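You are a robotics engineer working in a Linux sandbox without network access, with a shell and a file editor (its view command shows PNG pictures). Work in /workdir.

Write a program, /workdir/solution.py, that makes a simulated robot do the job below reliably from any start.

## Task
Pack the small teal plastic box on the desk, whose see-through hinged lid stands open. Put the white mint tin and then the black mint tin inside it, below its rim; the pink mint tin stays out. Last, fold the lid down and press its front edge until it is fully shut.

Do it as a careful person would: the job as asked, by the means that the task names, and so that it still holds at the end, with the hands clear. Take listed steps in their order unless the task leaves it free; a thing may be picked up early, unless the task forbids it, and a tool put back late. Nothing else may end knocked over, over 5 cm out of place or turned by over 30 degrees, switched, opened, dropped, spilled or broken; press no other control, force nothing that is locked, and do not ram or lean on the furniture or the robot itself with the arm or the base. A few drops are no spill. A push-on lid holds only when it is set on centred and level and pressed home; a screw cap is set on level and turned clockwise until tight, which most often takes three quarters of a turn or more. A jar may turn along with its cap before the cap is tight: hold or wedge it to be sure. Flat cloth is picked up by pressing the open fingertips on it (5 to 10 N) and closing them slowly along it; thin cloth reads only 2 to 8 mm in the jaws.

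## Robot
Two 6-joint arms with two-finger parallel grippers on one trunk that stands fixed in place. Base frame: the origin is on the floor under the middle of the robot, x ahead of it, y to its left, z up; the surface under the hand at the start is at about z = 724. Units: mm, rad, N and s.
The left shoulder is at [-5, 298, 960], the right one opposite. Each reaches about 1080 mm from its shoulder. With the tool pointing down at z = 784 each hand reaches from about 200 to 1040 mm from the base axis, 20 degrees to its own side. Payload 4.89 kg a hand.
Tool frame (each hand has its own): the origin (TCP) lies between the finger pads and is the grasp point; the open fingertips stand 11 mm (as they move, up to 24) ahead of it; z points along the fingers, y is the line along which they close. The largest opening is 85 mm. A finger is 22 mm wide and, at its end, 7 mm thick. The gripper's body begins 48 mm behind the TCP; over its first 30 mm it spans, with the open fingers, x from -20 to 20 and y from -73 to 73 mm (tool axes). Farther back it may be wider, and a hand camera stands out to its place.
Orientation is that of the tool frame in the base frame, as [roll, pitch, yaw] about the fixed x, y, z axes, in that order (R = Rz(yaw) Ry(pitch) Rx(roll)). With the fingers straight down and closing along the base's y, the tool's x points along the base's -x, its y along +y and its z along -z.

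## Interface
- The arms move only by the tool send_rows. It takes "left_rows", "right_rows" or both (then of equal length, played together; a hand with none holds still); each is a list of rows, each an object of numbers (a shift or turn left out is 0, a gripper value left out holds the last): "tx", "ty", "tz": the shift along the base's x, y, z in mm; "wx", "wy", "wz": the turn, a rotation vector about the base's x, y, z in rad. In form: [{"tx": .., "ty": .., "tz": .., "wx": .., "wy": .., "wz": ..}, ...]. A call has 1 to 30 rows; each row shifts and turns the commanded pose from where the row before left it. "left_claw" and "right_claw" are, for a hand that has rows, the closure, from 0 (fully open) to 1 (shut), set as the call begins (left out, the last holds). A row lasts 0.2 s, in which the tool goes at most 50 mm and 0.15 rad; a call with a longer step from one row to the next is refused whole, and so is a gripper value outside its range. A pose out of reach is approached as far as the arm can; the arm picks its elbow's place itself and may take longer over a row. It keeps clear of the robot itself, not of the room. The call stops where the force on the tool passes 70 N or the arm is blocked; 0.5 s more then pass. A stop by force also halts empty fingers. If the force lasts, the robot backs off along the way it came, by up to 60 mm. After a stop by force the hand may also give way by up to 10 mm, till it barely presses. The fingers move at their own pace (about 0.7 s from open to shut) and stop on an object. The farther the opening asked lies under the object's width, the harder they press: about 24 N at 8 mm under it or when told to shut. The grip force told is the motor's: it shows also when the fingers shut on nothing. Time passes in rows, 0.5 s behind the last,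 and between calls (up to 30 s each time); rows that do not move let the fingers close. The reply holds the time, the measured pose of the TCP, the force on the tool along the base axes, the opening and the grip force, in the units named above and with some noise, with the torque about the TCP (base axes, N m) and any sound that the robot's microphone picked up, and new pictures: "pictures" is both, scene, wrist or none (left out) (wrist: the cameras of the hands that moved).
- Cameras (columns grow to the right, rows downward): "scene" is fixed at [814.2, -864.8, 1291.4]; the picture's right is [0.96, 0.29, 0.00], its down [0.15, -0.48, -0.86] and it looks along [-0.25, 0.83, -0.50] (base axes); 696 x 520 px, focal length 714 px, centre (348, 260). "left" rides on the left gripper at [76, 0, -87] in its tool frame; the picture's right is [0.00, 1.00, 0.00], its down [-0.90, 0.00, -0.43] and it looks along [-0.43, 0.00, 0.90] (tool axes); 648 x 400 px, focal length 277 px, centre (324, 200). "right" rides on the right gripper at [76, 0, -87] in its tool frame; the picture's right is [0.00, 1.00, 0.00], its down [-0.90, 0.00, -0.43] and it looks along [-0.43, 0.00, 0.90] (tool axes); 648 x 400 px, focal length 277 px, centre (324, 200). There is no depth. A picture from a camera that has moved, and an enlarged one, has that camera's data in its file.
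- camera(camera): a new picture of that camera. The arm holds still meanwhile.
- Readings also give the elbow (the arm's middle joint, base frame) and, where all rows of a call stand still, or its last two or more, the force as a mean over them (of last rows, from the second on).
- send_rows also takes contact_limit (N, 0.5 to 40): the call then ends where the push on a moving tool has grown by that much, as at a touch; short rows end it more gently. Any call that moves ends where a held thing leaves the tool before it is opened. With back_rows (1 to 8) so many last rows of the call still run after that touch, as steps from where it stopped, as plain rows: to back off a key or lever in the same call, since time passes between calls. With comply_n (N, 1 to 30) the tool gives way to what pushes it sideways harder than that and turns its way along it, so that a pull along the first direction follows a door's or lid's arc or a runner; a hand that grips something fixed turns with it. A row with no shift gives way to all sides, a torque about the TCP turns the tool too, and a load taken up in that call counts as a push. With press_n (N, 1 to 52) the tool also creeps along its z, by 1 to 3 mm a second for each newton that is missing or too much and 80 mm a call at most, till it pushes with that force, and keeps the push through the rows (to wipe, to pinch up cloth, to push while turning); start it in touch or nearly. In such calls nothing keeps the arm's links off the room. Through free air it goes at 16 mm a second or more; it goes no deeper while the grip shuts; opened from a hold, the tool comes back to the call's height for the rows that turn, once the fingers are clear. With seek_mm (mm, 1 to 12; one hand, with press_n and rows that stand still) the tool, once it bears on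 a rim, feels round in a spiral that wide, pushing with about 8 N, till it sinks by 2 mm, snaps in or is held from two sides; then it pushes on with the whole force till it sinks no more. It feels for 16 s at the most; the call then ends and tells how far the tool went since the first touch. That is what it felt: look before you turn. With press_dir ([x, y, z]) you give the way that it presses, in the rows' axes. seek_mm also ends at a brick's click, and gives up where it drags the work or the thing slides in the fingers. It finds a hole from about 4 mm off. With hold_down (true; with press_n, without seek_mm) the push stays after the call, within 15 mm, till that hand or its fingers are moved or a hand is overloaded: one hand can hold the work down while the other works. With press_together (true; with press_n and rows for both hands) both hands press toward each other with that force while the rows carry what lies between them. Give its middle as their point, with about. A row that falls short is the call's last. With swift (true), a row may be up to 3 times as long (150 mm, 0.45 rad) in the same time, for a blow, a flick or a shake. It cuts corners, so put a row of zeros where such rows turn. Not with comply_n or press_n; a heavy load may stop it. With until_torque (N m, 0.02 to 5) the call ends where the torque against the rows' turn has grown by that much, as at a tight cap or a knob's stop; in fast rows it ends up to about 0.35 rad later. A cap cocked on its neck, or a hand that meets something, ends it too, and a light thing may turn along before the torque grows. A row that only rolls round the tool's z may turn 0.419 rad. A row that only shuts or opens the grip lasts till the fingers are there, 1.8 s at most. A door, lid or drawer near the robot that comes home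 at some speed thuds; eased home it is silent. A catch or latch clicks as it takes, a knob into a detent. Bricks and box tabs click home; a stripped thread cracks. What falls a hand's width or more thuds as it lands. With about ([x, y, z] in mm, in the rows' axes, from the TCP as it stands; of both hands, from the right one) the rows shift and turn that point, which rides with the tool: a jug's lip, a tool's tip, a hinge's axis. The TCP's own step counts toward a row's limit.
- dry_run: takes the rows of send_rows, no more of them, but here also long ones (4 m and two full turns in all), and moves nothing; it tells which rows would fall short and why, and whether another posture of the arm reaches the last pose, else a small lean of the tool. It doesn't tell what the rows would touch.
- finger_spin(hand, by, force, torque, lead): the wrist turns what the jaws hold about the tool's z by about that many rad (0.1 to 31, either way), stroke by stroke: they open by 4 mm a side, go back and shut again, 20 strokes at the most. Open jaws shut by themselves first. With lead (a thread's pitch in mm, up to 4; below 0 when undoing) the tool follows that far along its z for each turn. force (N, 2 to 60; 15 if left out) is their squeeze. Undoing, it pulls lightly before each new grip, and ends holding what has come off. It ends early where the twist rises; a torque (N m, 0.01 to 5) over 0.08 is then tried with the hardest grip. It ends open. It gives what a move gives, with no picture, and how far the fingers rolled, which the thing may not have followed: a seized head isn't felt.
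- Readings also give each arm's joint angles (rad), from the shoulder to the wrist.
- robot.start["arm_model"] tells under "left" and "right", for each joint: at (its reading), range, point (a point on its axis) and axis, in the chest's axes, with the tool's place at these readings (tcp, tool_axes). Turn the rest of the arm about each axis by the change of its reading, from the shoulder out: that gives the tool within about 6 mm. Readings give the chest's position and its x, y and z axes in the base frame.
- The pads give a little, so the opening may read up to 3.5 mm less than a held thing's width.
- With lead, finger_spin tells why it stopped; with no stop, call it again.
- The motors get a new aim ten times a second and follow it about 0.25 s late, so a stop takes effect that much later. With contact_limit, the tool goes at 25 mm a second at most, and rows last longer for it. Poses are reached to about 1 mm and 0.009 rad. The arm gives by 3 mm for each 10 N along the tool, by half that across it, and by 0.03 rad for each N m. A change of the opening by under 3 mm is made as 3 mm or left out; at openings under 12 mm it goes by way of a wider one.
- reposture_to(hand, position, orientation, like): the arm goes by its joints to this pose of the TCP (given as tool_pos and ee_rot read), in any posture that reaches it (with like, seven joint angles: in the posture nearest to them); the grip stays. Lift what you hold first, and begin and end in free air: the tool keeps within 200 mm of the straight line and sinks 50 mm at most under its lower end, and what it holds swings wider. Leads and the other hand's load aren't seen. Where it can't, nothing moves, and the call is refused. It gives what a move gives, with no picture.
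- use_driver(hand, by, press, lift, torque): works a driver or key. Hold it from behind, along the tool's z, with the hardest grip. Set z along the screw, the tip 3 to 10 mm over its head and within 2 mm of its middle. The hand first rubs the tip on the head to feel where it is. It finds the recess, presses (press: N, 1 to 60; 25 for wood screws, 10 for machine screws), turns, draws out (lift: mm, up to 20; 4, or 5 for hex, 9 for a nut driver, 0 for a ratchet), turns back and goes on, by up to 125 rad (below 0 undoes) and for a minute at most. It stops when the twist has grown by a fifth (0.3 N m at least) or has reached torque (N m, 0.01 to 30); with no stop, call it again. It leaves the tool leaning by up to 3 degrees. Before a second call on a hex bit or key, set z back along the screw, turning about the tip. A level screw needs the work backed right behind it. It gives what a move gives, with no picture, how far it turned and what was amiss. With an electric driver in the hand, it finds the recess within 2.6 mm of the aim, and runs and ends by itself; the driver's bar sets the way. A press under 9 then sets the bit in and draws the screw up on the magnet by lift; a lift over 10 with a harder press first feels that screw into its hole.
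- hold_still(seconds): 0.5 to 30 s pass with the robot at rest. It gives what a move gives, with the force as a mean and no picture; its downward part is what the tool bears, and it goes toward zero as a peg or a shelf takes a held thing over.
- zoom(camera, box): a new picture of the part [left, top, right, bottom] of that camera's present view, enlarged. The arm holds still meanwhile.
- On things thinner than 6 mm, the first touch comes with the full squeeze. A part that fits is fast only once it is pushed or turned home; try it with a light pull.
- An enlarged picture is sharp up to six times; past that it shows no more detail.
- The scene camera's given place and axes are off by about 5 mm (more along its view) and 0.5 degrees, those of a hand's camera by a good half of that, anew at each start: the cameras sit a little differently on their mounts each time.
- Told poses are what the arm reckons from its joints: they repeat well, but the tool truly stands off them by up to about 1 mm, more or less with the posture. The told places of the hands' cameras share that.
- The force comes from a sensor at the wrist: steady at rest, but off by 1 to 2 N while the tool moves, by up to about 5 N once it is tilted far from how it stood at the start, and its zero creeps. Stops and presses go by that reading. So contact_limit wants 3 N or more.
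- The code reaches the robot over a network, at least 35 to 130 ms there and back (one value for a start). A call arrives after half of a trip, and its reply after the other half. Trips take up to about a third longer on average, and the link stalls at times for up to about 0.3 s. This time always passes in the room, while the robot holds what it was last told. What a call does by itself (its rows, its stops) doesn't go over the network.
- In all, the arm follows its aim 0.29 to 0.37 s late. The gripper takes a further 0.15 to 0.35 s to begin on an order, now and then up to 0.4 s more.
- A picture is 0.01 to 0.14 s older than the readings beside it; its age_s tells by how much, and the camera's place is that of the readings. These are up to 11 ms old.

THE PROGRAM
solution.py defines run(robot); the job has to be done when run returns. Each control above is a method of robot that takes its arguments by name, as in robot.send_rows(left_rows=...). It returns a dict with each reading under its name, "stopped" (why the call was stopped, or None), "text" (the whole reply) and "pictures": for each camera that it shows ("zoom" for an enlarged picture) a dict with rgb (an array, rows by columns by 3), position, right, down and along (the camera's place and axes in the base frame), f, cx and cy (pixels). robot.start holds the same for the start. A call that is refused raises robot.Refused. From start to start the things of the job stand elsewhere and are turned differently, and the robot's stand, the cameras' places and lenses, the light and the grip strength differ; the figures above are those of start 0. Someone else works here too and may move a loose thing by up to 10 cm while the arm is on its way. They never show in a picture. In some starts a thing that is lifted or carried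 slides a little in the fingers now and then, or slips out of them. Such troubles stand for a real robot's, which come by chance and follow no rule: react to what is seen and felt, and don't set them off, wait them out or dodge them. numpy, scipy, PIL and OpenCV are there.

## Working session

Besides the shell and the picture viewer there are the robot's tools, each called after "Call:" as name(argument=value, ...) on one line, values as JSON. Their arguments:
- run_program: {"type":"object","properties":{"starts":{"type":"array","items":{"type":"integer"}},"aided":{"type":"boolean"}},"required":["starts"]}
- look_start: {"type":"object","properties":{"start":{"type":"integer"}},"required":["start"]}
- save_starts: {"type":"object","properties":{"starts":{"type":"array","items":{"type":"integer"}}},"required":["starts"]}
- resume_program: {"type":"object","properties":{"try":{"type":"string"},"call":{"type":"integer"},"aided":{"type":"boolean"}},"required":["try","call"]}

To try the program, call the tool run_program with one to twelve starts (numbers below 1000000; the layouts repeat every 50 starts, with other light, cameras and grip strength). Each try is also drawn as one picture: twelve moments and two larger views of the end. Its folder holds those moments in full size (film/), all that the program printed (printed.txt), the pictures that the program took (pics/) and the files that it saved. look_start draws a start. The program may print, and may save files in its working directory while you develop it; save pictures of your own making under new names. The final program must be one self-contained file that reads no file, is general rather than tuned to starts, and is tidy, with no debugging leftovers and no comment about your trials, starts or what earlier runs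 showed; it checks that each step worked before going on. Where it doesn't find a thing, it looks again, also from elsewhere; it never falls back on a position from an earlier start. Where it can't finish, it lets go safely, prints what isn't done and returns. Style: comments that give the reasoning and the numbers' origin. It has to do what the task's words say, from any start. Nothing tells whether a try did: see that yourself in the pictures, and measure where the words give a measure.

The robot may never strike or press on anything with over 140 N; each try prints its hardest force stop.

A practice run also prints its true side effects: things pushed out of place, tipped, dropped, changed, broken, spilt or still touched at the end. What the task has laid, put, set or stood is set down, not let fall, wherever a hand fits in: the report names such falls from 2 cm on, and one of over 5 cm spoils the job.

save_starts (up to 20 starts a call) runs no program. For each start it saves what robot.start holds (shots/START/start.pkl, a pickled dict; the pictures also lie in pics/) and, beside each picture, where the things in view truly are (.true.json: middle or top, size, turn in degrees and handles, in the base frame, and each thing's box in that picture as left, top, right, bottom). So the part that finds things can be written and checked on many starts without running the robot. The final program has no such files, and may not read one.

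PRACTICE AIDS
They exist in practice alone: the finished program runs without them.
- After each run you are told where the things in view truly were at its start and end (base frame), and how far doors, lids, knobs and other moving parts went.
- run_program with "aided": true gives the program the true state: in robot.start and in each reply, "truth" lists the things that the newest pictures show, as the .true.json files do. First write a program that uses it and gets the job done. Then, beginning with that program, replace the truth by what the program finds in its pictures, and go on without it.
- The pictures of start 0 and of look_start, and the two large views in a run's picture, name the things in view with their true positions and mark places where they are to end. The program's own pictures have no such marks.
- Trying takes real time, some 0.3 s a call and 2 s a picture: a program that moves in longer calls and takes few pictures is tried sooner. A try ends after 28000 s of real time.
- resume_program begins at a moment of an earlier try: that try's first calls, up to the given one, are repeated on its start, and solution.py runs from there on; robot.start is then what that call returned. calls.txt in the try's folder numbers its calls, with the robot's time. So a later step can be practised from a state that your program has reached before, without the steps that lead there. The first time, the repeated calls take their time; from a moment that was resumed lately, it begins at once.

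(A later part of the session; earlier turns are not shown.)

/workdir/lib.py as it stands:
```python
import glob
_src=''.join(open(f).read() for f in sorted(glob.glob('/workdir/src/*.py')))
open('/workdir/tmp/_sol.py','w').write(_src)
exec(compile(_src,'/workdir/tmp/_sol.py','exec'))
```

```bash
cd /workdir && cat src/c_box.py src/d_hand.py
```

```text
def teal_outline(view):
    """Pixels round the teal patches on the desk."""
    red, green, blue = cv2.split(cv2.GaussianBlur(view.rgb, (0, 0), 1.0))
    # (G - R) / (G + R) is 0.4 on the box, 0.15 through its lid and below 0 on the desk; the bottle is bluer.
    teal = (green - red > 0.17 * (green + red + 10)) & (blue < 1.15 * green)
    contours = cv2.findContours(teal.astype(np.uint8), cv2.RETR_EXTERNAL, cv2.CHAIN_APPROX_NONE)[0]
    patches = [c[:, 0] for c in contours
               if cv2.contourArea(c) > 300 and within(view.on_level(c[:, 0].mean(axis=0), RIM), AREA)]
    return np.concatenate(patches).astype(float) if patches else np.zeros((0, 2))


def fit_box(views, guess=None):
    """The box's pose (without a guess, the heading may be half a turn off), or None if it isn't seen."""
    seen = [(view, pixels[::3]) for view in views if len(pixels := teal_outline(view))]
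    if not seen:
        return None
    shell = np.concatenate([outline(BOX_WIDE / 2, BOX_LONG / 2, z, step=200) for z in (DESK, RIM)])

    def gaps(pose):
        """How far each outline pixel lies outside the silhouette; the blur draws it in by 1.4 pixels."""
        sides = [ConvexHull(view.pixels(placed(pose, shell))).equations for view, _ in seen]
        return np.concatenate([(pixels @ s[:, :2].T + s[:, 2]).max(axis=1) for (_, pixels), s in zip(seen, sides)]) + 1.4

    def fit(start, slack):
        def misfit(pose):
            # Teal can't lie outside the silhouette, but the lid, the label or the hand may hide some of it.
            gap = gaps(pose)
            return gap / (1 + (gap / np.where(gap > 0, 8 * slack, slack)) ** 2) ** 0.45
        return least_squares(misfit, start, x_scale=[1, 1, 0.02], max_nfev=25)

    middle = np.median([view.on_level(pixels.mean(axis=0), RIM - BOX_HIGH / 2) for view, pixels in seen], axis=0)
    starts = [(*middle[:2], turn) for turn in np.radians([0, 45, 90, 135])] + ([] if guess is None else [guess])
    pose = fit(min((fit(start, 4.0) for start in starts), key=lambda f: f.cost).x, 1.5).x
    if guess is not None:
        pose[2] = guess[2] + wrap(2 * (pose[2] - guess[2])) / 2
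    gap = gaps(pose)
    fit_box.info = (np.mean(abs(gap) < 1.5).round(2), np.sum(abs(gap) < 1.5), np.mean(gap > 3).round(2))
    return pose if np.mean(abs(gap) < 1.5) > 0.2 and np.mean(gap > 3) < 0.1 else None


def lid_evidence(views, pose, opening):
    """How well the pictures show the lid's free edges at this opening.

    The lid is milky, so whatever lies behind it looks greyer than just beside it.
    """
    run = np.linspace(0, 1, 24)
    edges = [(15 + (LID_LONG - 18) * run, side * BOX_LONG / 2) for side in (-1, 1)]
    edges += [(LID_LONG, side * (BOX_LONG / 2 - 3) * run) for side in (-1, 1)]
    lines = placed(pose, [lid_points(opening, *edge) for edge in edges])
    steps = []
    for view in views:
        pixels = view.pixels(lines)
        normal = (pixels[:, -1:] - pixels[:, :1])[..., ::-1] * [1, -1]
        inward = normal * np.sign(np.sum(normal * (pixels.mean(axis=(0, 1)) - pixels[:, :1]), axis=-1, keepdims=True))
        inward *= 3 / (np.linalg.norm(normal, axis=-1, keepdims=True) + 1e-9)
        tint = abs(view.rgb[..., 0] - view.rgb[..., 2]) / (view.rgb[..., 0] + view.rgb[..., 2] + 10)
        step = np.median(view.sample(tint, lines, -inward) - view.sample(tint, lines, inward), axis=1)
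        steps += list(np.clip(step, -0.06, 0.06)[view.shows(lines, 4).all(axis=1)])
    return np.sum(steps) / (len(steps) + 2)


def find_clutter(views):
    """The GRID cells over which the cup, the bottle or the laptop stands.

    They are dark or blue, which the desk is not. A point in the air, at the height of the hand's
    wide parts, is taken for free as soon as one picture shows anything else along the ray through it.
    """
    levels = [at_height(GRID, DESK + height) for height in (100, 130)]
    seen, free = np.zeros((2, len(levels), *GRID.shape[:2]), int)
    for view in views:
        rgb = cv2.GaussianBlur(view.rgb, (0, 0), 1.5)
        bright = rgb.sum(axis=-1)
        solid = (bright < 0.5 * np.percentile(bright, 75)) | (rgb[..., 2] > 1.15 * rgb[..., 0])
        solid = ndimage.binary_closing(np.pad(solid, 6, "edge"), iterations=6)[6:-6, 6:-6]   # over highlights
        for k, level in enumerate(levels):
            shown = view.shows(level)
            seen[k] += shown
            free[k] += shown & (view.sample(solid.astype(np.float32), level) < 0.1)
    tall = ndimage.binary_opening(((seen >= 2) & (free == 0)).any(axis=0), iterations=3)
    return ndimage.binary_closing(tall, iterations=12) | tall   # pale trims leave notches


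def find_room(views, places):
    """For each GRID cell, how far the bare desk extends round it; 0 where it isn't bare desk.

    The desk is the smooth patch that lies among the things' places. Its edge, and the edges of what
    lies on it, change the brightness by 15 % and more within 4 mm; its grain by 5 %.
    """
    level = at_height(GRID, DESK)
    steps = [cv2.morphologyEx(np.log(view.sample(view.blurred(view.on_level(view.middle, DESK), 1.0), level).sum(axis=-1) + 10),
                              cv2.MORPH_GRADIENT, np.ones((3, 3))) for view in views]
    step = np.ma.median(np.ma.array(steps, mask=[~view.shows(level, 4) for view in views]), axis=0).filled(1)
    room = CELL * ndimage.distance_transform_edt(step < 0.14)
    patches = ndimage.label(room > 12)[0]
    among = patches[within(GRID, np.column_stack([places.min(axis=0), places.max(axis=0)])[:2].ravel())]
    return room * (patches == 1 + np.argmax(np.bincount(among, minlength=2)[1:]))


# ---------------------------------------------------------------- moving

TRAVEL_Z = TALL + 45            # the fingertips, up to 24 below the TCP, pass over everything
LEAN = np.radians(6)            # toward the camera: in the box this keeps the hand's back off the lid
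HANG = 18.5                     # a gripped tin's bottom below the TCP: tips at 16.4, 2 over the desk


def attitude(heading, lean):
    return Rotation.from_euler("ZYX", [heading, lean, np.pi])


def apart(poses, others):
    """How far a hand moves between poses; its parts lie about 80 from its axis."""
    return np.linalg.norm((poses - others) * [1, 1, 80], axis=-1)


class Hand:
    """One arm, with its fingers down. A "state" is the TCP's (x, y, heading, z, lean)."""

    def __init__(self, robot, side):
        self.robot, self.side, self.reply = robot, side, robot.start
        self.shoulder = np.add(robot.start["chest position"], robot.start["arm_model"][side]["point"][0])[:2]
        self.aim = self.state()

    def rest_heading(self, poses):
        """The heading at which the wrist is in the middle of its range; it sits 130 beside the arm's plane."""
        x, y = np.moveaxis(poses[..., :2] - self.shoulder, -1, 0)
        return np.pi + np.arctan2(y, x) + np.sign(self.shoulder[1]) * np.arcsin(130 / np.maximum(np.hypot(x, y), 131))

    def unwound(self, pose):
        """The pose with its heading as the wrist gets there; the wrist lacks 6 degrees to a half turn each way."""
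        rest = self.rest_heading(pose)
        return np.array([*pose[:2], rest + np.clip(wrap(pose[2] - rest), -3.04, 3.04)])

    def reaches(self, poses, lean=0.0, spare=10):
        """With the fingers down the arm ends 890 from its first axis; the wrist is 245 behind the TCP."""
        wrist = poses[..., :2] + 245 * np.sin(lean) * np.stack([np.cos(poses[..., 2]), np.sin(poses[..., 2])], axis=-1)
        return np.linalg.norm(wrist - self.shoulder, axis=-1) < 890 - spare

    def measured_turn(self):
        return Rotation.from_euler("xyz", self.reply[self.side + "_ee_rot"])

    def state(self):
        x, y, z = self.reply[self.side + "_tool_pos"]
        heading, lean, _ = self.measured_turn().as_euler("ZYX")
        rest = self.rest_heading(np.array([x, y]))
        return np.array([x, y, rest + wrap(heading - rest), z, lean])

    def width(self):
        return self.reply[self.side + "_gripper_width"]

    def send(self, rows, opening=None, **options):
        if opening is not None:
            options[self.side + "_claw"] = float(np.clip(1 - opening / 85, 0, 1))
        self.reply = self.robot.send_rows(**{self.side + "_rows": rows}, **options)
        return self.reply["stopped"]

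    def set_opening(self, opening):
        self.send([{}] * 3, opening)

    def move(self, states, step=40.0, **options):
        """Go through the states by at most step a row. Returns why the hand stopped early, or None."""
        # The hand settles up to 1 mm off its aim. Counting from halfway between aim and reading
        # neither piles that up nor overshoots by it.
        path = [(self.aim + self.state()) / 2]
        for goal in np.atleast_2d(states):
            way = goal - path[-1]
            count = max(np.linalg.norm(way[[0, 1, 3]]) / step, np.hypot(way[2], way[4]) / 0.13)
            path += list(np.linspace(path[-1], goal, int(count) + 2)[1:])
        turns = [attitude(state[2], state[4]) for state in path]
        turns[0] = Rotation.concatenate([turns[0], self.measured_turn()]).mean()
        rows = [dict(zip(("tx", "ty", "tz", "wx", "wy", "wz"), map(float, [*(b - a)[[0, 1, 3]], *(q * p.inv()).as_rotvec()])))
                for a, b, p, q in zip(path, path[1:], turns, turns[1:])]
        stopped = None
        while rows and not stopped:
            stopped, rows = self.send(rows[:30], **options), rows[30:]
        miss = (path[-1] - self.state()) * [1, 1, 100, 1, 100]
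        if not stopped and np.linalg.norm(miss) > 6:
            stopped = f"the {self.side} hand fell short of its aim"
        self.aim = self.state() if stopped else path[-1]
        return stopped

    def go(self, states, step=40.0, **options):
        """A move through free air."""
        if stopped := self.move(states, step, **options):
            raise Trouble(stopped)

    def above(self, z):
        return np.array([*self.aim[:3], z, self.aim[4]])

    def rise(self, z=TRAVEL_Z):
        if self.aim[3] < z - 1:
            self.go(self.above(z))

    def travel(self, pose, z=TRAVEL_Z, lean=0.0, **options):
        """Take the empty hand to a pose: straight up, across over everything, straight down."""
        pose, level = self.unwound(pose), max(z, TRAVEL_Z)
        self.rise()
        self.go([(*pose, level, lean)] + [(*pose, z, lean)] * int(z < level), **options)

    def touch(self, z):
        """Sink toward z until the hand meets something with 4 N; returns the height where it ends."""
        self.move(self.above(z), 4.0, contact_limit=4.0)
        return self.state()[3]

    def park(self):
        """Beside the trunk, where the other arm has the whole desk."""
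        self.travel(np.array([self.shoulder[0] + 360, 1.07 * self.shoulder[1], np.pi]), TRAVEL_Z + 100)


def hand_points(opening, lean):
    """Points round the undersides of a hand's parts: (toward the camera, to the left, above the TCP).

    The parts are the fingers, their links, the block at the back, the camera and the round body,
    as (back, front, half width, bottom, top) from the scene picture.
    """
    parts = [(-11, 11, opening / 2 + 14, -17, 30), (-20, 20, 73, 30, 95), (-55, 0, 16, 82, 117),
             (0, 98, 14, 81, 135), (-36, 36, 36, 95, 160)]
    points = []
    for back, front, half, bottom, top in parts:
        # A leaning part also hangs over what lies under its upper front edge.
        under = outline((front - back) / 2, half, bottom, step=6) + [(front + back) / 2, 0, 0]
        face = np.stack(np.meshgrid(front, np.linspace(-half, half, 5), np.linspace(bottom, top, 3)[1:]), axis=-1)
        points.append(Rotation.from_euler("y", lean).apply(np.concatenate([under, face.reshape(-1, 3)])))
    return np.concatenate(points)


def cells(x, y):
    return tuple(np.clip(np.rint((v - GRID[0, 0, k]) / CELL).astype(int), 0, GRID.shape[k] - 1) for k, v in enumerate((x, y)))


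def lowest(poses, points, tops):
    """For each pose, the lowest height of the TCP at which the hand's points stay over a map of tops."""
    x, y, heading = np.moveaxis(np.asarray(poses), -1, 0)[..., None]
    cos, sin = np.cos(heading), np.sin(heading)
    under = tops[cells(x + cos * points[:, 0] - sin * points[:, 1], y + sin * points[:, 0] + cos * points[:, 1])]
    return (under - points[:, 2]).max(axis=-1)


def cheapest_route(start, goal, toll):
    """Poses from start to goal; toll(poses) is what a mm of the way costs there.

    The lattice lies along the goal's own axes, so that the narrow ways in past the lid are on it.
    """
    ahead, left = (15 * np.arange(min(v, 0) // 15 - 10, max(v, 0) // 15 + 11) for v in offset(goal, start))
    headings = np.linspace(start[2], goal[2], int(abs(goal[2] - start[2]) / 0.25) + 2)
    lattice = np.stack(np.meshgrid(ahead, left, headings, indexing="ij"), axis=-1)
    lattice[..., :2] = placed(goal, lattice)[..., :2]
    tolls, poses = np.ravel([toll(layer) for layer in lattice]), lattice.reshape(-1, 3)
    shape = lattice.shape[:3]
    near = np.argwhere(np.ones(shape))[:, None] + np.argwhere(np.ones((3, 3, 3))) - 1
    inside = np.all((near >= 0) & (near < shape), axis=-1)
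    one, other = np.nonzero(inside)[0], np.ravel_multi_index(near[inside].T, shape)
    graph = coo_matrix(((apart(poses[one], poses[other]) + 0.01) * (tolls[one] + tolls[other]), (one, other)))
    nodes = [np.argmin(apart(poses, start))]
    before = dijkstra(graph, indices=np.argmin(apart(poses, goal)), return_predecessors=True)[1]
    while before[nodes[-1]] >= 0:
        nodes.append(before[nodes[-1]])
    return np.vstack([start, poses[nodes[1:-1]], goal])


def with_heights(route, need):
    """States (x, y, heading, z) along a route, for a hand that has to stay over need(poses).

    It is high enough from a row before a thing to a row behind it, with ramps of 45 degrees.
    """
    run = np.append(0, np.cumsum(apart(route[1:], route[:-1]) + 1e-6))
    marks = np.linspace(0, run[-1], 5 * int(run[-1] / 22 + 1) + 1)   # a state at every fifth mark
    poses = np.column_stack([np.interp(marks, run, column) for column in route.T])
    needs = need(poses)
    needs[:5] = needs[5]   # where it starts the hand is free, even if the tin lies under the lid's overhang
    heights = (needs - np.maximum(abs(marks[:, None] - marks) - 22, 0)).max(axis=1)
    return np.vstack([np.column_stack([poses, heights])[::5], [*poses[-1], needs[-1]]])
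```

```bash
cd /workdir && cat src/e_job.py; cat dev_tail.py; cat lg.py; cat t8.py; cat build.sh
```

```text
# ---------------------------------------------------------------- the job

# Hand poses from which the pictures cover the desk, every part of it from several sides.
OUTLOOKS = np.array([(720, -330, np.pi / 2), (680, -330, np.pi), (720, -230, -np.pi / 2),
                     (720, 40, -np.pi / 2), (680, 80, np.pi), (720, -20, np.pi / 2)])
FORWARD = 4.0                   # the tins go this far in front of the box's middle, away from the lid


class Grip(NamedTuple):
    """A way to take a tin: the hand's heading from the tin's, how far off its middle, how wide open."""
    hand: Hand
    turn: float
    ahead: float
    spare: float
    lean: float

    def half_size(self):
        """Of the tin, toward the camera and between the fingers."""
        return np.array([TIN_WIDE, TIN_LONG] if abs(np.sin(self.turn)) > 0.5 else [TIN_LONG, TIN_WIDE]) / 2

    def width(self):
        return 2 * self.half_size()[1]

    def hand_at(self, tins):
        heading = tins[..., 2] + self.turn
        return np.stack([tins[..., 0] + self.ahead * np.cos(heading), tins[..., 1] + self.ahead * np.sin(heading), heading], axis=-1)

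    def possible(self, tins, tops):
        """Whether the open hand gets down round tins at these poses, within its reach and its wrist's range."""
        poses = self.hand_at(tins)
        return (self.hand.reaches(poses, self.lean) & (abs(wrap(poses[..., 2] - self.hand.rest_heading(poses))) < 3.0)
                & (lowest(poses, hand_points(self.width() + self.spare, self.lean), tops) < DESK + HANG))


class Job:
    def __init__(self, robot):
        self.robot = robot
        self.right, self.left = Hand(robot, "right"), Hand(robot, "left")
        self.mounts = dict.fromkeys(CAMERAS, np.zeros(6))
        self.sightings = []
        self.tins = {}          # colour -> pose, of those that lie on the desk
        self.packed = []
        self.box = self.lid = self.clutter = self.room = None
        self.blocked = []       # hand poses at which the hand met something unseen

    # ---- knowing where things are

    def picture(self, hand):
        return View(self.robot.camera(camera=hand.side), hand.side, self.mounts[hand.side])

    def over_box(self, pose):
        """Whether a tin's middle lies within the box's walls."""
        return self.box is not None and np.all(abs(offset(self.box, pose)) < [BOX_WIDE / 2, BOX_LONG / 2])

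    def note_tins(self, views, **options):
        """Take in the tins that these pictures show on the desk; returns their colours."""
        found = sorted(((share, view, colour, view.pixels(placed(pose, MARKS))) for view in views
                        for colour, (share, pose) in find_tins(view, **options).items() if not self.over_box(pose)),
                       key=lambda sighting: sighting[0])
        self.sightings += [sighting[1:] for sighting in found]
        self.mounts = calibrate(self.sightings)
        for view in views:
            view.set_mount(self.mounts[view.camera])
        for _, view, colour, pixels in found:   # the clearest sighting comes last and stays
            self.tins[colour] = marked_pose(view, pixels)
        return {sighting[2] for sighting in found}

    def survey(self):
        """Look over the whole desk, and find the tins, the box, its lid and what stands in the way."""
        first = self.clutter is None
        views = [View(self.robot.start, camera, self.mounts[camera]) for camera in CAMERAS if first]
        self.left.park()
        for pose in OUTLOOKS:
            self.right.travel(pose)
            views.append(self.picture(self.right))
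        self.tins = {}
        self.note_tins(views)
        close = views[-len(OUTLOOKS):]
        box = fit_box(close)
        if box is None:
            raise Trouble("the teal box isn't seen")
        self.box, self.lid = max(((shifted(box, turn=turn), opening) for turn in (0, np.pi)
                                  for opening in np.radians(np.arange(80, 111, 2))),
                                 key=lambda option: lid_evidence(close, *option))
        if first:
            self.clutter = find_clutter(views)
            self.room = find_room(close, np.array([self.box, *self.tins.values()]))

    def follow_box(self, view):
        """Bring the box's pose up to date: it is light and may have been pushed or moved."""
        box = fit_box([view], self.box)
        if box is None:
            self.box = None
            raise Trouble("the box isn't seen where it stood")
        self.box = box

    def tops(self, margin, without=None):
        """A map of how high things stand, each widened by margin."""
        tops = np.where(self.clutter, TALL, 0).astype(np.float32)
        lid = lid_points(self.lid, np.arange(0, LID_LONG + 1)[:, None], np.arange(-BOX_LONG / 2, BOX_LONG / 2 + 1))
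        walls = [outline(BOX_WIDE / 2 - inset, BOX_LONG / 2 - inset, RIM, step=1) for inset in range(0, 32, 2)]
        things = [placed(self.box, np.concatenate([lid.reshape(-1, 3), *walls]))]
        things += [placed(pose, outline(TIN_LONG / 2, TIN_WIDE / 2, DESK + TIN_HIGH, step=1))
                   for colour, pose in self.tins.items() if colour != without]
        x, y, z = np.concatenate(things).T
        np.maximum.at(tops, cells(x, y), z)
        return cv2.dilate(tops, cv2.getStructuringElement(cv2.MORPH_ELLIPSE, (2 * round(margin / CELL) + 1,) * 2))

    def lies_in_box(self, colour):
        """Look into the box: does this tin lie in it, on those packed before?"""
        self.right.travel(shifted(self.box, -35))   # the camera is then over the front wall
        view = self.picture(self.right)
        self.follow_box(view)
        self.note_tins([view])
        found = find_tins(view, DESK + BOX_WALL + TIN_HIGH * (len(self.packed) + 1), least=0.5).get(colour)
        return found is not None and self.over_box(found[1])

    # ---- handling a tin

    def packing_grips(self):
        return [Grip(self.right, turn, 0.0, spare, LEAN) for spare in (11, 6) for turn in (np.pi / 2, -np.pi / 2)]

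    def choose(self, grips, colour):
        """Of the grips that keep farthest off other things, the first; None if none is possible."""
        tin = self.tins[colour]
        grips = [grip for grip in grips if not any(np.hypot(*(grip.hand_at(tin) - pose)[:2]) < 15
                                                   and abs(wrap(grip.hand_at(tin)[2] - pose[2])) < 0.3 for pose in self.blocked)]
        for margin in (14, 8, 4):
            tops = self.tops(margin, colour)
            for grip in grips:
                if grip.possible(tin, tops):
                    return grip
        return None

    def pick(self, colour, grip):
        hand = grip.hand

        def confirm(tolerance):
            """Someone may move the tin while the hand is on its way."""
            before = self.tins.pop(colour)
            if colour not in self.note_tins([self.picture(hand)], least=0.5):
                raise Trouble(f"the {colour} tin is no longer where it lay")
            if np.linalg.norm([*(self.tins[colour] - before)[:2], 40 * wrap(self.tins[colour][2] - before[2])]) > tolerance:
                raise Trouble(f"the {colour} tin lies elsewhere than thought")

        hand.travel(grip.hand_at(self.tins[colour]), DESK + 100, grip.lean, opening=grip.width() + grip.spare)
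        confirm(7.0)
        pose = hand.unwound(grip.hand_at(self.tins[colour]))
        hand.go((*pose, DESK + 80, grip.lean))
        # The deeper the grip, the surer; so the tips feel for the desk. They reach out as they shut,
        # from 12 at an opening of 83 by about 1 for each 4 mm.
        tips = 12 + (83 - hand.width()) / 3.6
        touched = hand.touch(DESK + tips - 5)
        if touched > DESK + tips + 7:
            self.blocked.append(pose)
            raise Trouble(f"the hand met something on its way down to the {colour} tin")
        hand.go(hand.above(touched + grip.spare / 3.6 + 2))
        confirm(4.0)
        hand.set_opening(grip.width() - 12)   # the full squeeze, and an empty grip reads clearly less
        del self.tins[colour]
        if abs(hand.width() - grip.width()) > 4:
            raise Trouble(f"the grip on the {colour} tin reads {hand.width():.0f} mm")

    def carry(self, grip, goal):
        """Take the held tin to a hand pose, 25 over the desk and 11 over whatever it crosses.

        A tin that slips should not fall far, nor miss the desk: the way round a thing is preferred
        to the way over it, and the way over the desk to the one past its front edge.
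        """
        hand = grip.hand
        points = np.vstack([hand_points(grip.width(), grip.lean), outline(*grip.half_size(), -HANG, step=6) - [grip.ahead, 0, 0]])
        tight, wide, low = self.tops(4), self.tops(18), DESK + HANG + 25
        edge = GRID[self.room > 0][:, 0].min(initial=AREA[1])

        def need(poses, tops=tight):
            return np.maximum(lowest(poses, points, tops) + 11, low)

        def toll(poses):
            return (1 + ((need(poses) - low) / 14) ** 2 + ((need(poses, wide) - low) / 14) ** 2
                    + np.maximum(edge + 25 - poses[..., 0], 0) / 3 + 1000 * ~hand.reaches(poses, grip.lean))

        route = with_heights(cheapest_route(hand.aim[:3], hand.unwound(goal), toll), need)
        hand.go(np.column_stack([route, np.full(len(route), grip.lean)]), step=32)
        if hand.width() < grip.width() - 5:
            raise Trouble("the tin slipped out of the fingers")

    def slide_in_grip(self, view, hand):
        """How far the held tin lies toward the camera from the TCP, and how far its lowest edge hangs below."""
        x, y, heading, z, _ = hand.state()

        def top_at(values, turn, points=TOP):
            ahead, down, tilt = values
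            held = Rotation.from_euler("ZY", [0, tilt]).apply(placed((0, 0, turn), points).reshape(-1, 3)).reshape(points.shape)
            return placed((x, y, heading), held + [ahead, 0, z - HANG + TIN_HIGH - down])

        guesses = [(ahead, down, 0) for ahead in (0, -5, 5, -10, 10) for down in (0, 5, 10)]
        fits = [fit_label(view, lambda v: top_at(v, turn), guesses, np.array([1, 1, 0.05])) for turn in (np.pi / 2, -np.pi / 2)]
        (ahead, down, tilt), share, _ = max(fits, key=lambda fit: fit[1])
        self.slide_info = (round(ahead, 1), round(down, 1), round(np.degrees(tilt), 1), round(share, 2))
        return (ahead, HANG + down + TIN_WIDE / 2 * abs(np.sin(tilt))) if share > 0.5 else (0.0, HANG)

    def put_in_box(self, grip):
        hand = grip.hand
        floor = DESK + BOX_WALL + TIN_HIGH * len(self.packed)
        goal = shifted(self.box, FORWARD)
        for _ in range(4):
            self.carry(grip, goal)
            view = self.picture(hand)
            self.follow_box(view)
            ahead, hang = self.slide_in_grip(view, hand)
            goal = hand.unwound(shifted(self.box, np.clip(FORWARD, -6 - ahead, 6 - ahead)))   # the tin has 9.5 to spare
            if apart(goal, hand.aim[:3]) > 12:
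                continue
            over = (*goal, max(hand.aim[3], RIM + hang + 3), grip.lean)
            hand.go(over)
            # The tin can still slide by up to 12 on the way down; the rim would stop it at least 23 too high.
            if hand.touch(floor + HANG - 5) < floor + hang + 13 or hand.width() < grip.width() - 5:
                hand.set_opening(grip.width() + 4)   # the fingers then span 102 of the 104
                hand.go(hand.above(RIM + 30), step=10)
                return
            hand.go(over, step=10)
        raise Trouble("the tin doesn't go down into the box")

    def put_on_desk(self, grip, tin):
        hand = grip.hand
        self.carry(grip, grip.hand_at(tin))
        if not -6 < hand.touch(DESK + HANG - 9) - DESK - HANG < 16 and hand.width() > grip.width() - 5:
            raise Trouble("the tin doesn't come to rest at the desk's height")
        hand.set_opening(grip.width() + grip.spare)
        hand.rise()

    def free_place(self, colour, grip):
        """A pose near by where this grip can set the tin down and the right hand can take it for the box."""
        spots = GRID[::8, ::8][self.room[::8, ::8] > 48]   # a tin's corners lie 43 from its middle
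        tins = np.array([(*spot, turn) for spot in spots for turn in np.radians(np.arange(0, 360, 30))]).reshape(-1, 3)
        tins = tins[self.right.reaches(tins, spare=30)]
        for margin in (30, 18):
            tops = self.tops(margin, colour)
            good = grip.possible(tins, tops) & np.any([g.possible(tins, tops) for g in self.packing_grips()], axis=0)
            if good.any():
                way = tins[good] - self.tins[colour]
                return tins[good][np.argmin(np.hypot(way[:, 0], way[:, 1]) + 40 * abs(wrap(way[:, 2])))]
        raise Trouble(f"there is no free place to set the {colour} tin down for a new grip")

    def plan(self, colour):
        """The grip for a tin, and the place for a new grip if it can't go straight into the box (else None)."""
        tin, goal = self.tins[colour], self.right.unwound(self.box)
        grips = sorted(self.packing_grips(), key=lambda g: (-g.spare, abs(self.right.unwound(g.hand_at(tin)) - goal)[2]))
        if grip := self.choose(grips, colour):
            return grip, None
        # Behind the lid, the hand has to lean away from it or take the tin by its long sides, off the middle.
        grips = [Grip(hand, turn * np.pi / 2, ahead, spare, np.radians(lean))
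                 for ahead, lean in ((0, 0), (0, 15), (8, 15), (8, 25)) for spare in (11, 6)
                 for hand in (self.right, self.left) for turn in range(4)]
        if grip := self.choose(grips, colour):
            return grip, self.free_place(colour, grip)
        del self.tins[colour]
        raise Trouble(f"no hand can get at the {colour} tin")

    def bring(self, colour):
        """Take the tin from the desk into the box or, if it can't be taken for that, to a better place."""
        tin = self.tins[colour]
        grip, place = self.plan(colour)
        if grip.hand is self.left:
            self.right.park()
        try:
            self.pick(colour, grip)
            if place is None:
                self.put_in_box(grip)
            else:
                self.put_on_desk(grip, place)
                self.note_tins([self.picture(grip.hand)])
        except Trouble:
            self.let_go(grip, tin)
            raise
        finally:
            if grip.hand is self.left:
                self.left.park()

    def let_go(self, grip, origin):
        """After a trouble: set down what is still held, where it came from if possible, and look."""
        hand = grip.hand
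        if hand.reply[hand.side + "_grasp_force"] > 5 and hand.width() > grip.width() - 11:
            try:
                if hand.aim[3] > DESK + HANG + 10:
                    self.put_on_desk(grip, origin)
            except Trouble:
                hand.touch(DESK + HANG - 5)
            hand.set_opening(hand.width() + 5)
        hand.rise()
        hand.set_opening(85)
        self.note_tins([self.picture(hand)])

    def pack(self, colour):
        """Each round starts from what is seen, since a tin may have been moved or have slipped."""
        for _ in range(12):
            try:
                if self.box is None:
                    self.survey()
                if colour not in self.tins:
                    if self.lies_in_box(colour):
                        self.packed.append(colour)
                        return
                if colour not in self.tins:
                    self.survey()
                if colour in self.tins:
                    self.bring(colour)
            except (Trouble, self.robot.Refused) as trouble:
                print(f"Trying again: {trouble}")
        raise Trouble(f"the {colour} tin could not be put into the box")

    # ---- the lid

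    def lid_arc(self):
        """States that take the shut fingers from behind the lid to just over its front edge.

        The tips' leading edge goes round the hinge at 72, so it ends over the front wall, where
        pressing can't tip the box. It starts behind the lid's stop at 110 degrees.
        """
        hand, tops = self.right, cv2.dilate(np.where(self.clutter, TALL, 0).astype(np.float32), np.ones((7, 7)))
        edge = placed(self.box, lid_points(np.radians(np.arange(122, 9, -8)), 72, 0, face=LID_THICK / 2))
        for turn in np.radians([0, 30, -30, 60, -60, 90, -90, 135, -135, 180]):
            back = 11 * abs(np.cos(turn)) + 7 * abs(np.sin(turn))   # the shut tips are 22 x 14, 24 below the TCP
            tcp = edge - back * toward(self.box[2]) + 24 * UP
            poses = np.column_stack([tcp[:, :2], np.full(len(tcp), hand.unwound(shifted(self.box, turn=turn))[2])])
            if (np.all(lowest(poses, hand_points(0, 0.0), tops) < tcp[:, 2] - 14)
                    and np.all(abs(poses[:, 2] - hand.rest_heading(poses)) < 3.0)):
                return np.column_stack([poses, tcp[:, 2], np.zeros(len(tcp))])
        raise Trouble("there is no room for the hand at the lid")

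    def shut_lid(self):
        hand = self.right
        shut_z = RIM + LID_THICK + 24   # the TCP with the tips on the shut lid
        arc = self.lid_arc()
        hand.travel(arc[0, :3], opening=0)
        hand.go(arc[0], step=25)
        hand.go(arc[1:], step=12)
        resting = hand.touch(shut_z - 5)
        clicked = "click" in hand.reply["text"]
        if resting > shut_z + 8:   # on its catch alone it stands 3 open
            raise Trouble("the lid rests on something")
        for force in (15, 26, 38, 52):   # no harder than the catch needs
            hand.send([{}] * 6, press_n=force)
            clicked |= "click" in hand.reply["text"]
            if clicked:
                break
        hand.aim = hand.state()
        hand.go(hand.above(shut_z + 14), step=10)
        after = hand.touch(shut_z - 5)
        self.lid_info = (resting, after, clicked, force)
        hand.go(hand.above(shut_z + 14), step=10)
        if abs(after - shut_z) > 2.5 or not (clicked or after < resting - 1.5):
            raise Trouble("the lid doesn't stay shut")
        hand.rise()


def run(robot):
    job = Job(robot)
    try:
        for colour in ("white", "black"):
            job.pack(colour)
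        job.shut_lid()
        print("Done: both tins are in the box and its lid is shut.")
    except (Trouble, robot.Refused) as trouble:
        print(f"Not done: {trouble}. In the box: {', '.join(job.packed) or 'no tin'}. The lid isn't shut.")
        job.right.rise()
    return job


# ======== development harness (not part of the final program)
import pickle as _pk, traceback as _tb, time as _time
_run = run
_log = open('log.txt', 'w')
def LOG(*a): print(*a, file=_log, flush=True)
class _Proxy:
    def __init__(s, r): s._r = r; s.start = r.start; s.Refused = r.Refused; s.rec = [('start', r.start)]; s.n = 0; s.truth = {}
    def __getattr__(s, name):
        f = getattr(s._r, name)
        def g(**k):
            s.n += 1
            L = f(**k)
            if name == 'camera':
                s.rec.append((s.n, dict(pictures=L['pictures'], truth=L.get('truth'))))
                LOG(s.n, 'camera', [(t['name'][-3:], t['centre'], t.get('yaw'), t.get('tilt'), t.get('now')) for t in L.get('truth', []) if 'buttons' in t['name'] or 'mint' in t['name']])
            else:
                h = 'right' if 'right_rows' in k else 'left'
                LOG(s.n, h, len(k.get(h + '_rows', [])), {a: round(b, 2) for a, b in k.items() if 'rows' not in a}, 't', L['clock'], L[h + '_tool_pos'], L[h + '_ee_rot'], 'F', L[h + '_wrist_force'], 'w', L[h + '_gripper_width'], L[h + '_grasp_force'], 'j6', L[h + '_joint angles'][-1],
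                    [l[:90] for l in L['text'].split('\n') if not l.startswith(('left', 'right_', 'right joints', 'chest', 'clock'))] or '')
            return L
        return g
def _trace(cls, name, show):
    f = getattr(cls, name)
    def g(self, *a, **k):
        try: r = f(self, *a, **k)
        except Trouble as t: LOG('  !!', name, t); raise
        try: LOG('  ==', name, show(self, r, *a))
        except Exception as e: LOG('  ==', name, 'show failed', e)
        return r
    setattr(cls, name, g)
_p = lambda p: None if p is None else [round(float(p[0]), 1), round(float(p[1]), 1), round(float(np.degrees(wrap(p[2]))), 1)]
_trace(Job, 'survey', lambda s, r: ('box', _p(s.box), 'lid', round(np.degrees(s.lid)), fit_box.info, {c: (m[:3].round(1).tolist(), np.degrees(m[3:]).round(2).tolist()) for c, m in s.mounts.items()}))
_trace(Job, 'note_tins', lambda s, r, v: (r, {c: _p(p) for c, p in s.tins.items()}))
_trace(Job, 'follow_box', lambda s, r, v: (_p(s.box), [float(x) for x in fit_box.info]))
_trace(Job, 'choose', lambda s, r, g, c: (c, r and (r.hand.side, *np.round(r[1:], 2).tolist())))
_trace(Job, 'slide_in_grip', lambda s, r, *a: [float(x) for x in s.slide_info])
_trace(Job, 'lies_in_box', lambda s, r, c: (c, r))
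_trace(Job, 'free_place', lambda s, r, *a: _p(r))
_trace(Job, 'shut_lid', lambda s, r: s.lid_info)
_init = Job.__init__
_jobs = []
def _i(self, r): _init(self, r); _jobs.append(self)
Job.__init__ = _i
def run(robot):
    p = _Proxy(robot); t0 = _time.process_time()
    try: _run(p)
    except Exception: _tb.print_exc(); LOG(_tb.format_exc())
    j = _jobs[-1]
    LOG('cpu', _time.process_time() - t0)
    _pk.dump(dict(rec=p.rec, clutter=j.clutter, box=j.box, mounts=j.mounts), open('rec.pkl', 'wb'))
import sys,re,ast
# lg.py dir from to : compact log
d,a,b=sys.argv[1],int(sys.argv[2]),int(sys.argv[3]); n=0
for l in open(f'runs/{d}/log.txt'):
    m=re.match(r'(\d+) ',l)
    if m: n=int(m[1])
    if not a<=n<=b: continue
    l=l.rstrip()
    if ' camera [' in l:
        T=ast.literal_eval(l[l.index('['):]); l=f'{n} cam '+' '.join(f"{t[0]}{[round(c) for c in t[1]]}{t[2] if t[2] is not None else t[4]}/{t[3]}" for t in T)
    l=re.sub(r"'stopped in row (\d+) \(\w+ hand\): the (force|held)[^']*'",r'STOP\1\2',l).replace('right','R').replace('contact_limit','cl').replace(', ',',').replace('np.float64','').replace("'",'')
    if 'note_tins' in l and len(sys.argv)<5: l=l[:l.index('}')+1] if '}' in l else l
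    print(l[:200])
from lib import *; import pickle,sys; from mk import grid
d=pickle.load(open(sys.argv[1]+'/rec.pkl','rb')); rec=dict(d['rec'])
ims=[]
for n in map(int,sys.argv[2:]):
    ims.append(list(rec[n]['pictures'].values())[0]['rgb'][:,:,::-1].copy())
m=np.repeat((d['clutter']*255).astype(np.uint8)[...,None],3,2)
th={t['name']:t for n,r in d['rec'] for t in (r.get('truth') or [])}
c=lambda x,y:(int((y-GRID[0,0,1])/2),int((x-GRID[0,0,0])/2))
for n,r in (('drinking bottle',34),('takeaway cup',46),('small card box',50)):
    if n in th: cv2.circle(m,c(*th[n]['centre'][:2]),r//2,(0,0,255),1)
if 'laptop' in th:
    x,y=th['laptop']['centre'][:2]; cv2.rectangle(m,c(x-110,y-160),c(x+110,y+160),(0,0,255),1)
ims.append(m); grid(ims,3,'tmp/a.png')
#!/bin/bash
cd /workdir; cat src/*.py > solution.py; [ "$1" = final ] || cat dev_tail.py >> solution.py; python3 -m py_compile solution.py && wc -l solution.py
```

```bash
cd /workdir && ls runs | tail -12; ls runs/009_start23 runs/009_start23/film; python3 lg.py 009_start23 50 82
```

```text
006_start21
006_start24
006_start5
006_start9
007_start17
007_start5
007_start9
008_start0
009_start18
009_start23
009_start3
009_start31
runs/009_start23:
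calls.txt
film
film.png
log.txt
pics
printed.txt
rec.pkl
solution.py

runs/009_start23/film:
00_0s.png
01_27s.png
02_62s.png
03_87s.png
04_130s.png
05_164s.png
06_230s.png
07_286s.png
08_404s.png
09_498s.png
10_649s.png
11_691s.png
50 left 12 {} t 94.5 [420.8,449.5,1048.8] [-3.138,0.005,3.14] F [-0.1,1.0,-0.1] w 60.8 0.0 j6 -0.466
  == choose (white,(R,1.57,0.0,11.0,0.1))
51 R 20 {R_claw: 0.05} t 99.2 [701.7,83.8,824.8] [-3.134,0.103,-1.568] F [-0.1,-0.7,0.0] w 81.2 0.0 j6 -1.098
52 cam tin[701,86,732]90.0/0 box[816,-270,745]173.0/0 tin[774,-16,732]-148.0/0 lid[811,-315,808]100.0/None tin[870,100,732]-160.0/0
  == note_tins ({white,pink}
53 R 1 {} t 100.7 [702.3,84.4,805.5] [3.141,0.107,-1.569] F [0.2,-0.7,0.5] w 81.2 0.1 j6 -1.098
54 R 19 {cl: 4.0} t 105.2 [702.0,84.8,739.5] [3.141,0.105,-1.569] F [0.7,-0.6,1.2] w 81.2 0.1 j6 -1.098 [STOP19force]
55 R 1 {} t 106.0 [701.8,84.4,744.4] [3.141,0.107,-1.569] F [-0.1,-0.5,-0.2] w 81.2 0.2 j6 -1.098
56 cam tin[701,86,732]90.0/0 box[816,-270,745]173.0/0 tin[774,-16,732]-148.0/0 lid[811,-315,808]100.0/None tin[870,100,732]-160.0/0
  == note_tins ({white}
57 R 3 {R_claw: 0.32} t 108.2 [701.8,84.5,744.7] [3.141,0.105,-1.569] F [-0.3,-0.7,0.2] w 70.0 41.7 j6 -1.098
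58 R 27 {} t 114.4 [815.9,-274.7,877.9] [3.14,0.107,-1.697] F [0.2,-1.0,0.0] w 70.0 41.9 j6 -1.463
59 cam tin[817,-274,865]82.0/0 box[825,-278,745]-176.0/0 tin[774,-16,732]-148.0/0 lid[828,-323,808]100.2/None
  == follow_box ([825.0,-277.6,-86.3],[0.45,106.0,0.0])
  == slide_in_grip [-6.0,7.5,2.1,0.77]
60 R 4 {} t 116.1 [825.3,-281.9,878.0] [-3.142,0.106,-1.506] F [0.0,-0.5,-0.1] w 70.0 41.5 j6 -1.663
61 cam tin[826,-281,865]93.0/0 box[825,-278,745]-176.0/0 tin[774,-16,732]-148.0/0 lid[828,-323,808]100.2/None
  == follow_box ([825.2,-277.2,-86.5],[0.4,91.0,0.0])
  == slide_in_grip [-4.6,5.7,1.6,0.75]
62 R 1 {} t 117.1 [825.7,-281.0,878.0] [-3.142,0.106,-1.506] F [-0.3,-0.9,0.1] w 70.0 41.9 j6 -1.663
63 R 30 {cl: 4.0} t 121.3 [825.6,-281.5,817.7] [3.141,0.096,-1.506] F [0.1,-0.7,0.7] w 70.0 41.7 j6 -1.66 [STOP18force]
64 R 7 {} t 123.4 [825.2,-281.4,877.8] [-3.142,0.11,-1.515] F [0.3,-0.6,-0.5] w 70.0 41.9 j6 -1.655
65 R 3 {} t 124.7 [825.6,-280.7,878.6] [-3.138,0.106,-1.508] F [0.5,-0.5,-0.4] w 70.0 41.6 j6 -1.66
66 cam tin[826,-279,866]93.0/0 box[825,-278,745]-176.0/0 tin[774,-16,732]-148.0/0 lid[828,-323,808]100.2/None
  == follow_box ([824.9,-276.9,-86.1],[0.4,93.0,0.0])
  == slide_in_grip [-4.3,5.3,1.2,0.75]
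67 R 1 {} t 125.8 [825.5,-280.7,878.5] [-3.138,0.106,-1.508] F [0.3,-0.6,-0.4] w 70.0 42.0 j6 -1.66
68 R 30 {cl: 4.0} t 129.9 [825.8,-281.0,818.3] [-3.138,0.101,-1.501] F [0.0,-0.3,1.4] w 70.0 41.8 j6 -1.667 [STOP18force]
69 R 6 {} t 131.8 [825.1,-280.8,877.7] [3.138,0.108,-1.501] F [0.2,-0.7,-0.3] w 70.0 42.2 j6 -1.669
70 R 3 {} t 133.2 [825.1,-280.8,877.7] [3.138,0.108,-1.51] F [0.2,-0.8,-0.6] w 70.0 41.7 j6 -1.66
71 cam tin[825,-280,865]93.0/0 box[825,-278,745]-176.0/0 tin[774,-16,732]-148.0/0 lid[828,-323,808]100.2/None
  == follow_box ([824.9,-277.3,-86.3],[0.4,93.0,0.0])
  == slide_in_grip [-3.6,4.9,1.2,0.75]
72 R 1 {} t 134.2 [825.1,-281.7,877.9] [-3.14,0.103,-1.501] F [0.4,-0.7,-0.7] w 70.0 41.6 j6 -1.667
73 R 30 {cl: 4.0} t 138.4 [825.0,-281.8,817.9] [-3.142,0.098,-1.503] F [0.5,-0.6,1.1] w 70.0 41.7 j6 -1.665 [STOP18force]
74 R 7 {} t 140.5 [825.0,-281.4,877.9] [3.138,0.108,-1.503] F [0.5,-0.4,-0.7] w 70.0 41.7 j6 -1.667
75 R 29 {} t 147.0 [700.3,84.4,767.6] [-3.138,0.114,-1.572] F [0.3,-1.1,0.2] w 70.0 41.3 j6 -1.093
76 R 9 {cl: 4.0} t 149.2 [702.3,84.3,744.7] [3.141,0.105,-1.573] F [0.0,-0.6,1.7] w 70.0 42.2 j6 -1.094 [STOP8force]
77 R 3 {R_claw: 0.05} t 150.8 [701.5,85.0,744.7] [3.14,0.105,-1.573] F [0.1,-0.9,0.2] w 81.6 0.0 j6 -1.093
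78 R 6 {} t 152.7 [701.7,84.3,949.5] [3.141,0.105,-1.573] F [0.2,-0.5,-0.1] w 81.6 0.1 j6 -1.094
79 R 3 {R_claw: 0.0} t 154.0 [701.8,84.4,949.7] [-3.141,0.105,-1.564] F [0.3,-0.7,-0.3] w 85.2 0.0 j6 -1.103
80 R 3 {R_claw: 0.0} t 155.3 [701.8,84.4,949.7] [-3.141,0.105,-1.564] F [0.4,-0.7,-0.4] w 85.2 0.0 j6 -1.103
81 cam tin[702,86,732]90.0/0 box[825,-278,745]-176.0/0 tin[774,-16,732]-148.0/0 lid[828,-323,808]100.2/None tin[870,100,732]-160.0/0
  == note_tins ({white,pink}
  == choose (white,(R,1.57,0.0,11.0,0.1))
82 R 5 {R_claw: 0.05} t 157.6 [702.9,83.9,824.4] [3.141,0.105,-1.573] F [0.2,-0.3,0.4] w 81.2 0.1 j6 -1.096
```

```bash
cd /workdir && python3 lg.py 009_start23 0 16 | cut -c1-170; cat lib.py; cat mk.py; cat data.py | head -40
```

```text
1 left 9 {} t 2.5 [419.9,449.1,1049.8] [-3.138,0.002,-3.141] F [-0.2,0.4,0.9] w 85.2 0.2 j6 -0.464
2 R 13 {} t 5.9 [720.0,-330.4,949.1] [-3.135,0.0,1.573] F [0.0,-0.3,-0.1] w 85.2 0.1 j6 1.501
3 cam tin[779,135,732]90.0/0 box[816,-270,745]173.0/0 tin[774,-16,732]-148.0/0 lid[811,-315,808]100.0/None
4 R 13 {} t 9.2 [679.7,-330.0,949.2] [3.134,0.001,3.14] F [0.2,-0.4,0.1] w 85.2 0.1 j6 -0.072
5 cam tin[779,135,732]90.0/0 box[816,-270,745]173.0/0 tin[774,-16,732]-148.0/0 lid[811,-315,808]100.0/None
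6 R 13 {} t 12.6 [720.0,-229.3,949.4] [3.14,-0.002,-1.569] F [0.2,-0.4,0.1] w 85.2 0.0 j6 -1.487
7 cam tin[779,135,732]90.0/0 box[816,-270,745]173.0/0 tin[774,-16,732]-148.0/0 lid[811,-315,808]100.0/None tin[870,100,732]-160.0/0
8 R 7 {} t 14.8 [720.1,40.1,949.2] [-3.14,-0.002,-1.571] F [0.1,-0.3,-0.3] w 85.2 0.0 j6 -1.127
9 cam tin[779,135,732]90.0/0 box[816,-270,745]173.0/0 tin[774,-16,732]-148.0/0 lid[811,-315,808]100.0/None tin[870,100,732]-160.0/0
10 R 13 {} t 18.1 [679.6,80.4,949.1] [-3.138,0.0,3.14] F [0.2,-0.6,0.1] w 85.2 0.1 j6 0.513
11 cam tin[779,135,732]90.0/0 box[816,-270,745]173.0/0 tin[774,-16,732]-148.0/0 lid[811,-315,808]100.0/None tin[870,100,732]-160.0/0
12 R 13 {} t 21.5 [719.8,-20.2,948.8] [3.141,-0.003,1.576] F [0.3,-0.1,-0.2] w 85.2 0.0 j6 1.936
13 cam tin[779,135,732]90.0/0 box[816,-270,745]173.0/0 tin[774,-16,732]-148.0/0 lid[811,-315,808]100.0/None tin[870,100,732]-160.0/0
  == note_tins ({black,white,pink}
  == survey (box,[816.5,-270.6,-97.1],lid,82,((0.76),np.int64(412),(0.0)),{R: ([2.6,-0.9,0.1],[0.36,-0.02,0.29]),left: ([-1.2,-1.5,-0.1],[0.13,-0.17,0.12]),scene: ([-1.5,
  == choose (white,None)
  == choose (white,(left,0.0,0.0,11.0,0.0))
  == free_place [702.0,86.0,-180.0]
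14 R 14 {} t 26.9 [420.1,-449.7,1050.1] [3.136,0.011,3.138] F [0.4,-0.2,0.1] w 85.2 0.1 j6 -0.464
15 left 17 {left_claw: 0.28} t 31.0 [778.7,133.5,824.7] [-3.14,0.0,-3.133] F [0.7,0.4,1.0] w 61.2 0.1 j6 0.215
16 cam tin[779,135,732]90.0/0 box[816,-270,745]173.0/0 tin[774,-16,732]-148.0/0 lid[811,-315,808]100.0/None tin[870,100,732]-160.0/0
  == note_tins ({black,white}
import glob
_src=''.join(open(f).read() for f in sorted(glob.glob('/workdir/src/*.py')))
open('/workdir/tmp/_sol.py','w').write(_src)
exec(compile(_src,'/workdir/tmp/_sol.py','exec'))
import pickle,sys,numpy as np,cv2
def load(n):
    if n.endswith('.pkl'): return pickle.load(open(n,'rb'))['rgb'][:,:,::-1]
    return cv2.imread(n)
def grid(ims,cols,out):
    H=max(i.shape[0] for i in ims); W=max(i.shape[1] for i in ims)
    rows=(len(ims)+cols-1)//cols
    G=np.zeros((rows*H,cols*W,3),np.uint8)
    for k,i in enumerate(ims): G[k//cols*H:k//cols*H+i.shape[0],k%cols*W:k%cols*W+i.shape[1]]=i
    cv2.imwrite(out,G)
if __name__=='__main__':
    grid([load(n) for n in sys.argv[3:]],int(sys.argv[2]),sys.argv[1])
import json,pickle,numpy as np
def load(s):
    st=pickle.load(open(f'shots/{s}/start.pkl','rb')); th={}
    for c in ['scene','left','right']:
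        for t in json.load(open(f'shots/{s}/pics/000_{c}.true.json'))['things']:
            th[(t['name'],tuple(t['centre']))]=t
    return st,list(th.values())
```

```bash
cd /workdir && python3 t8.py runs/009_start23 3 5 7 9 13
```

```text
(no output)
```

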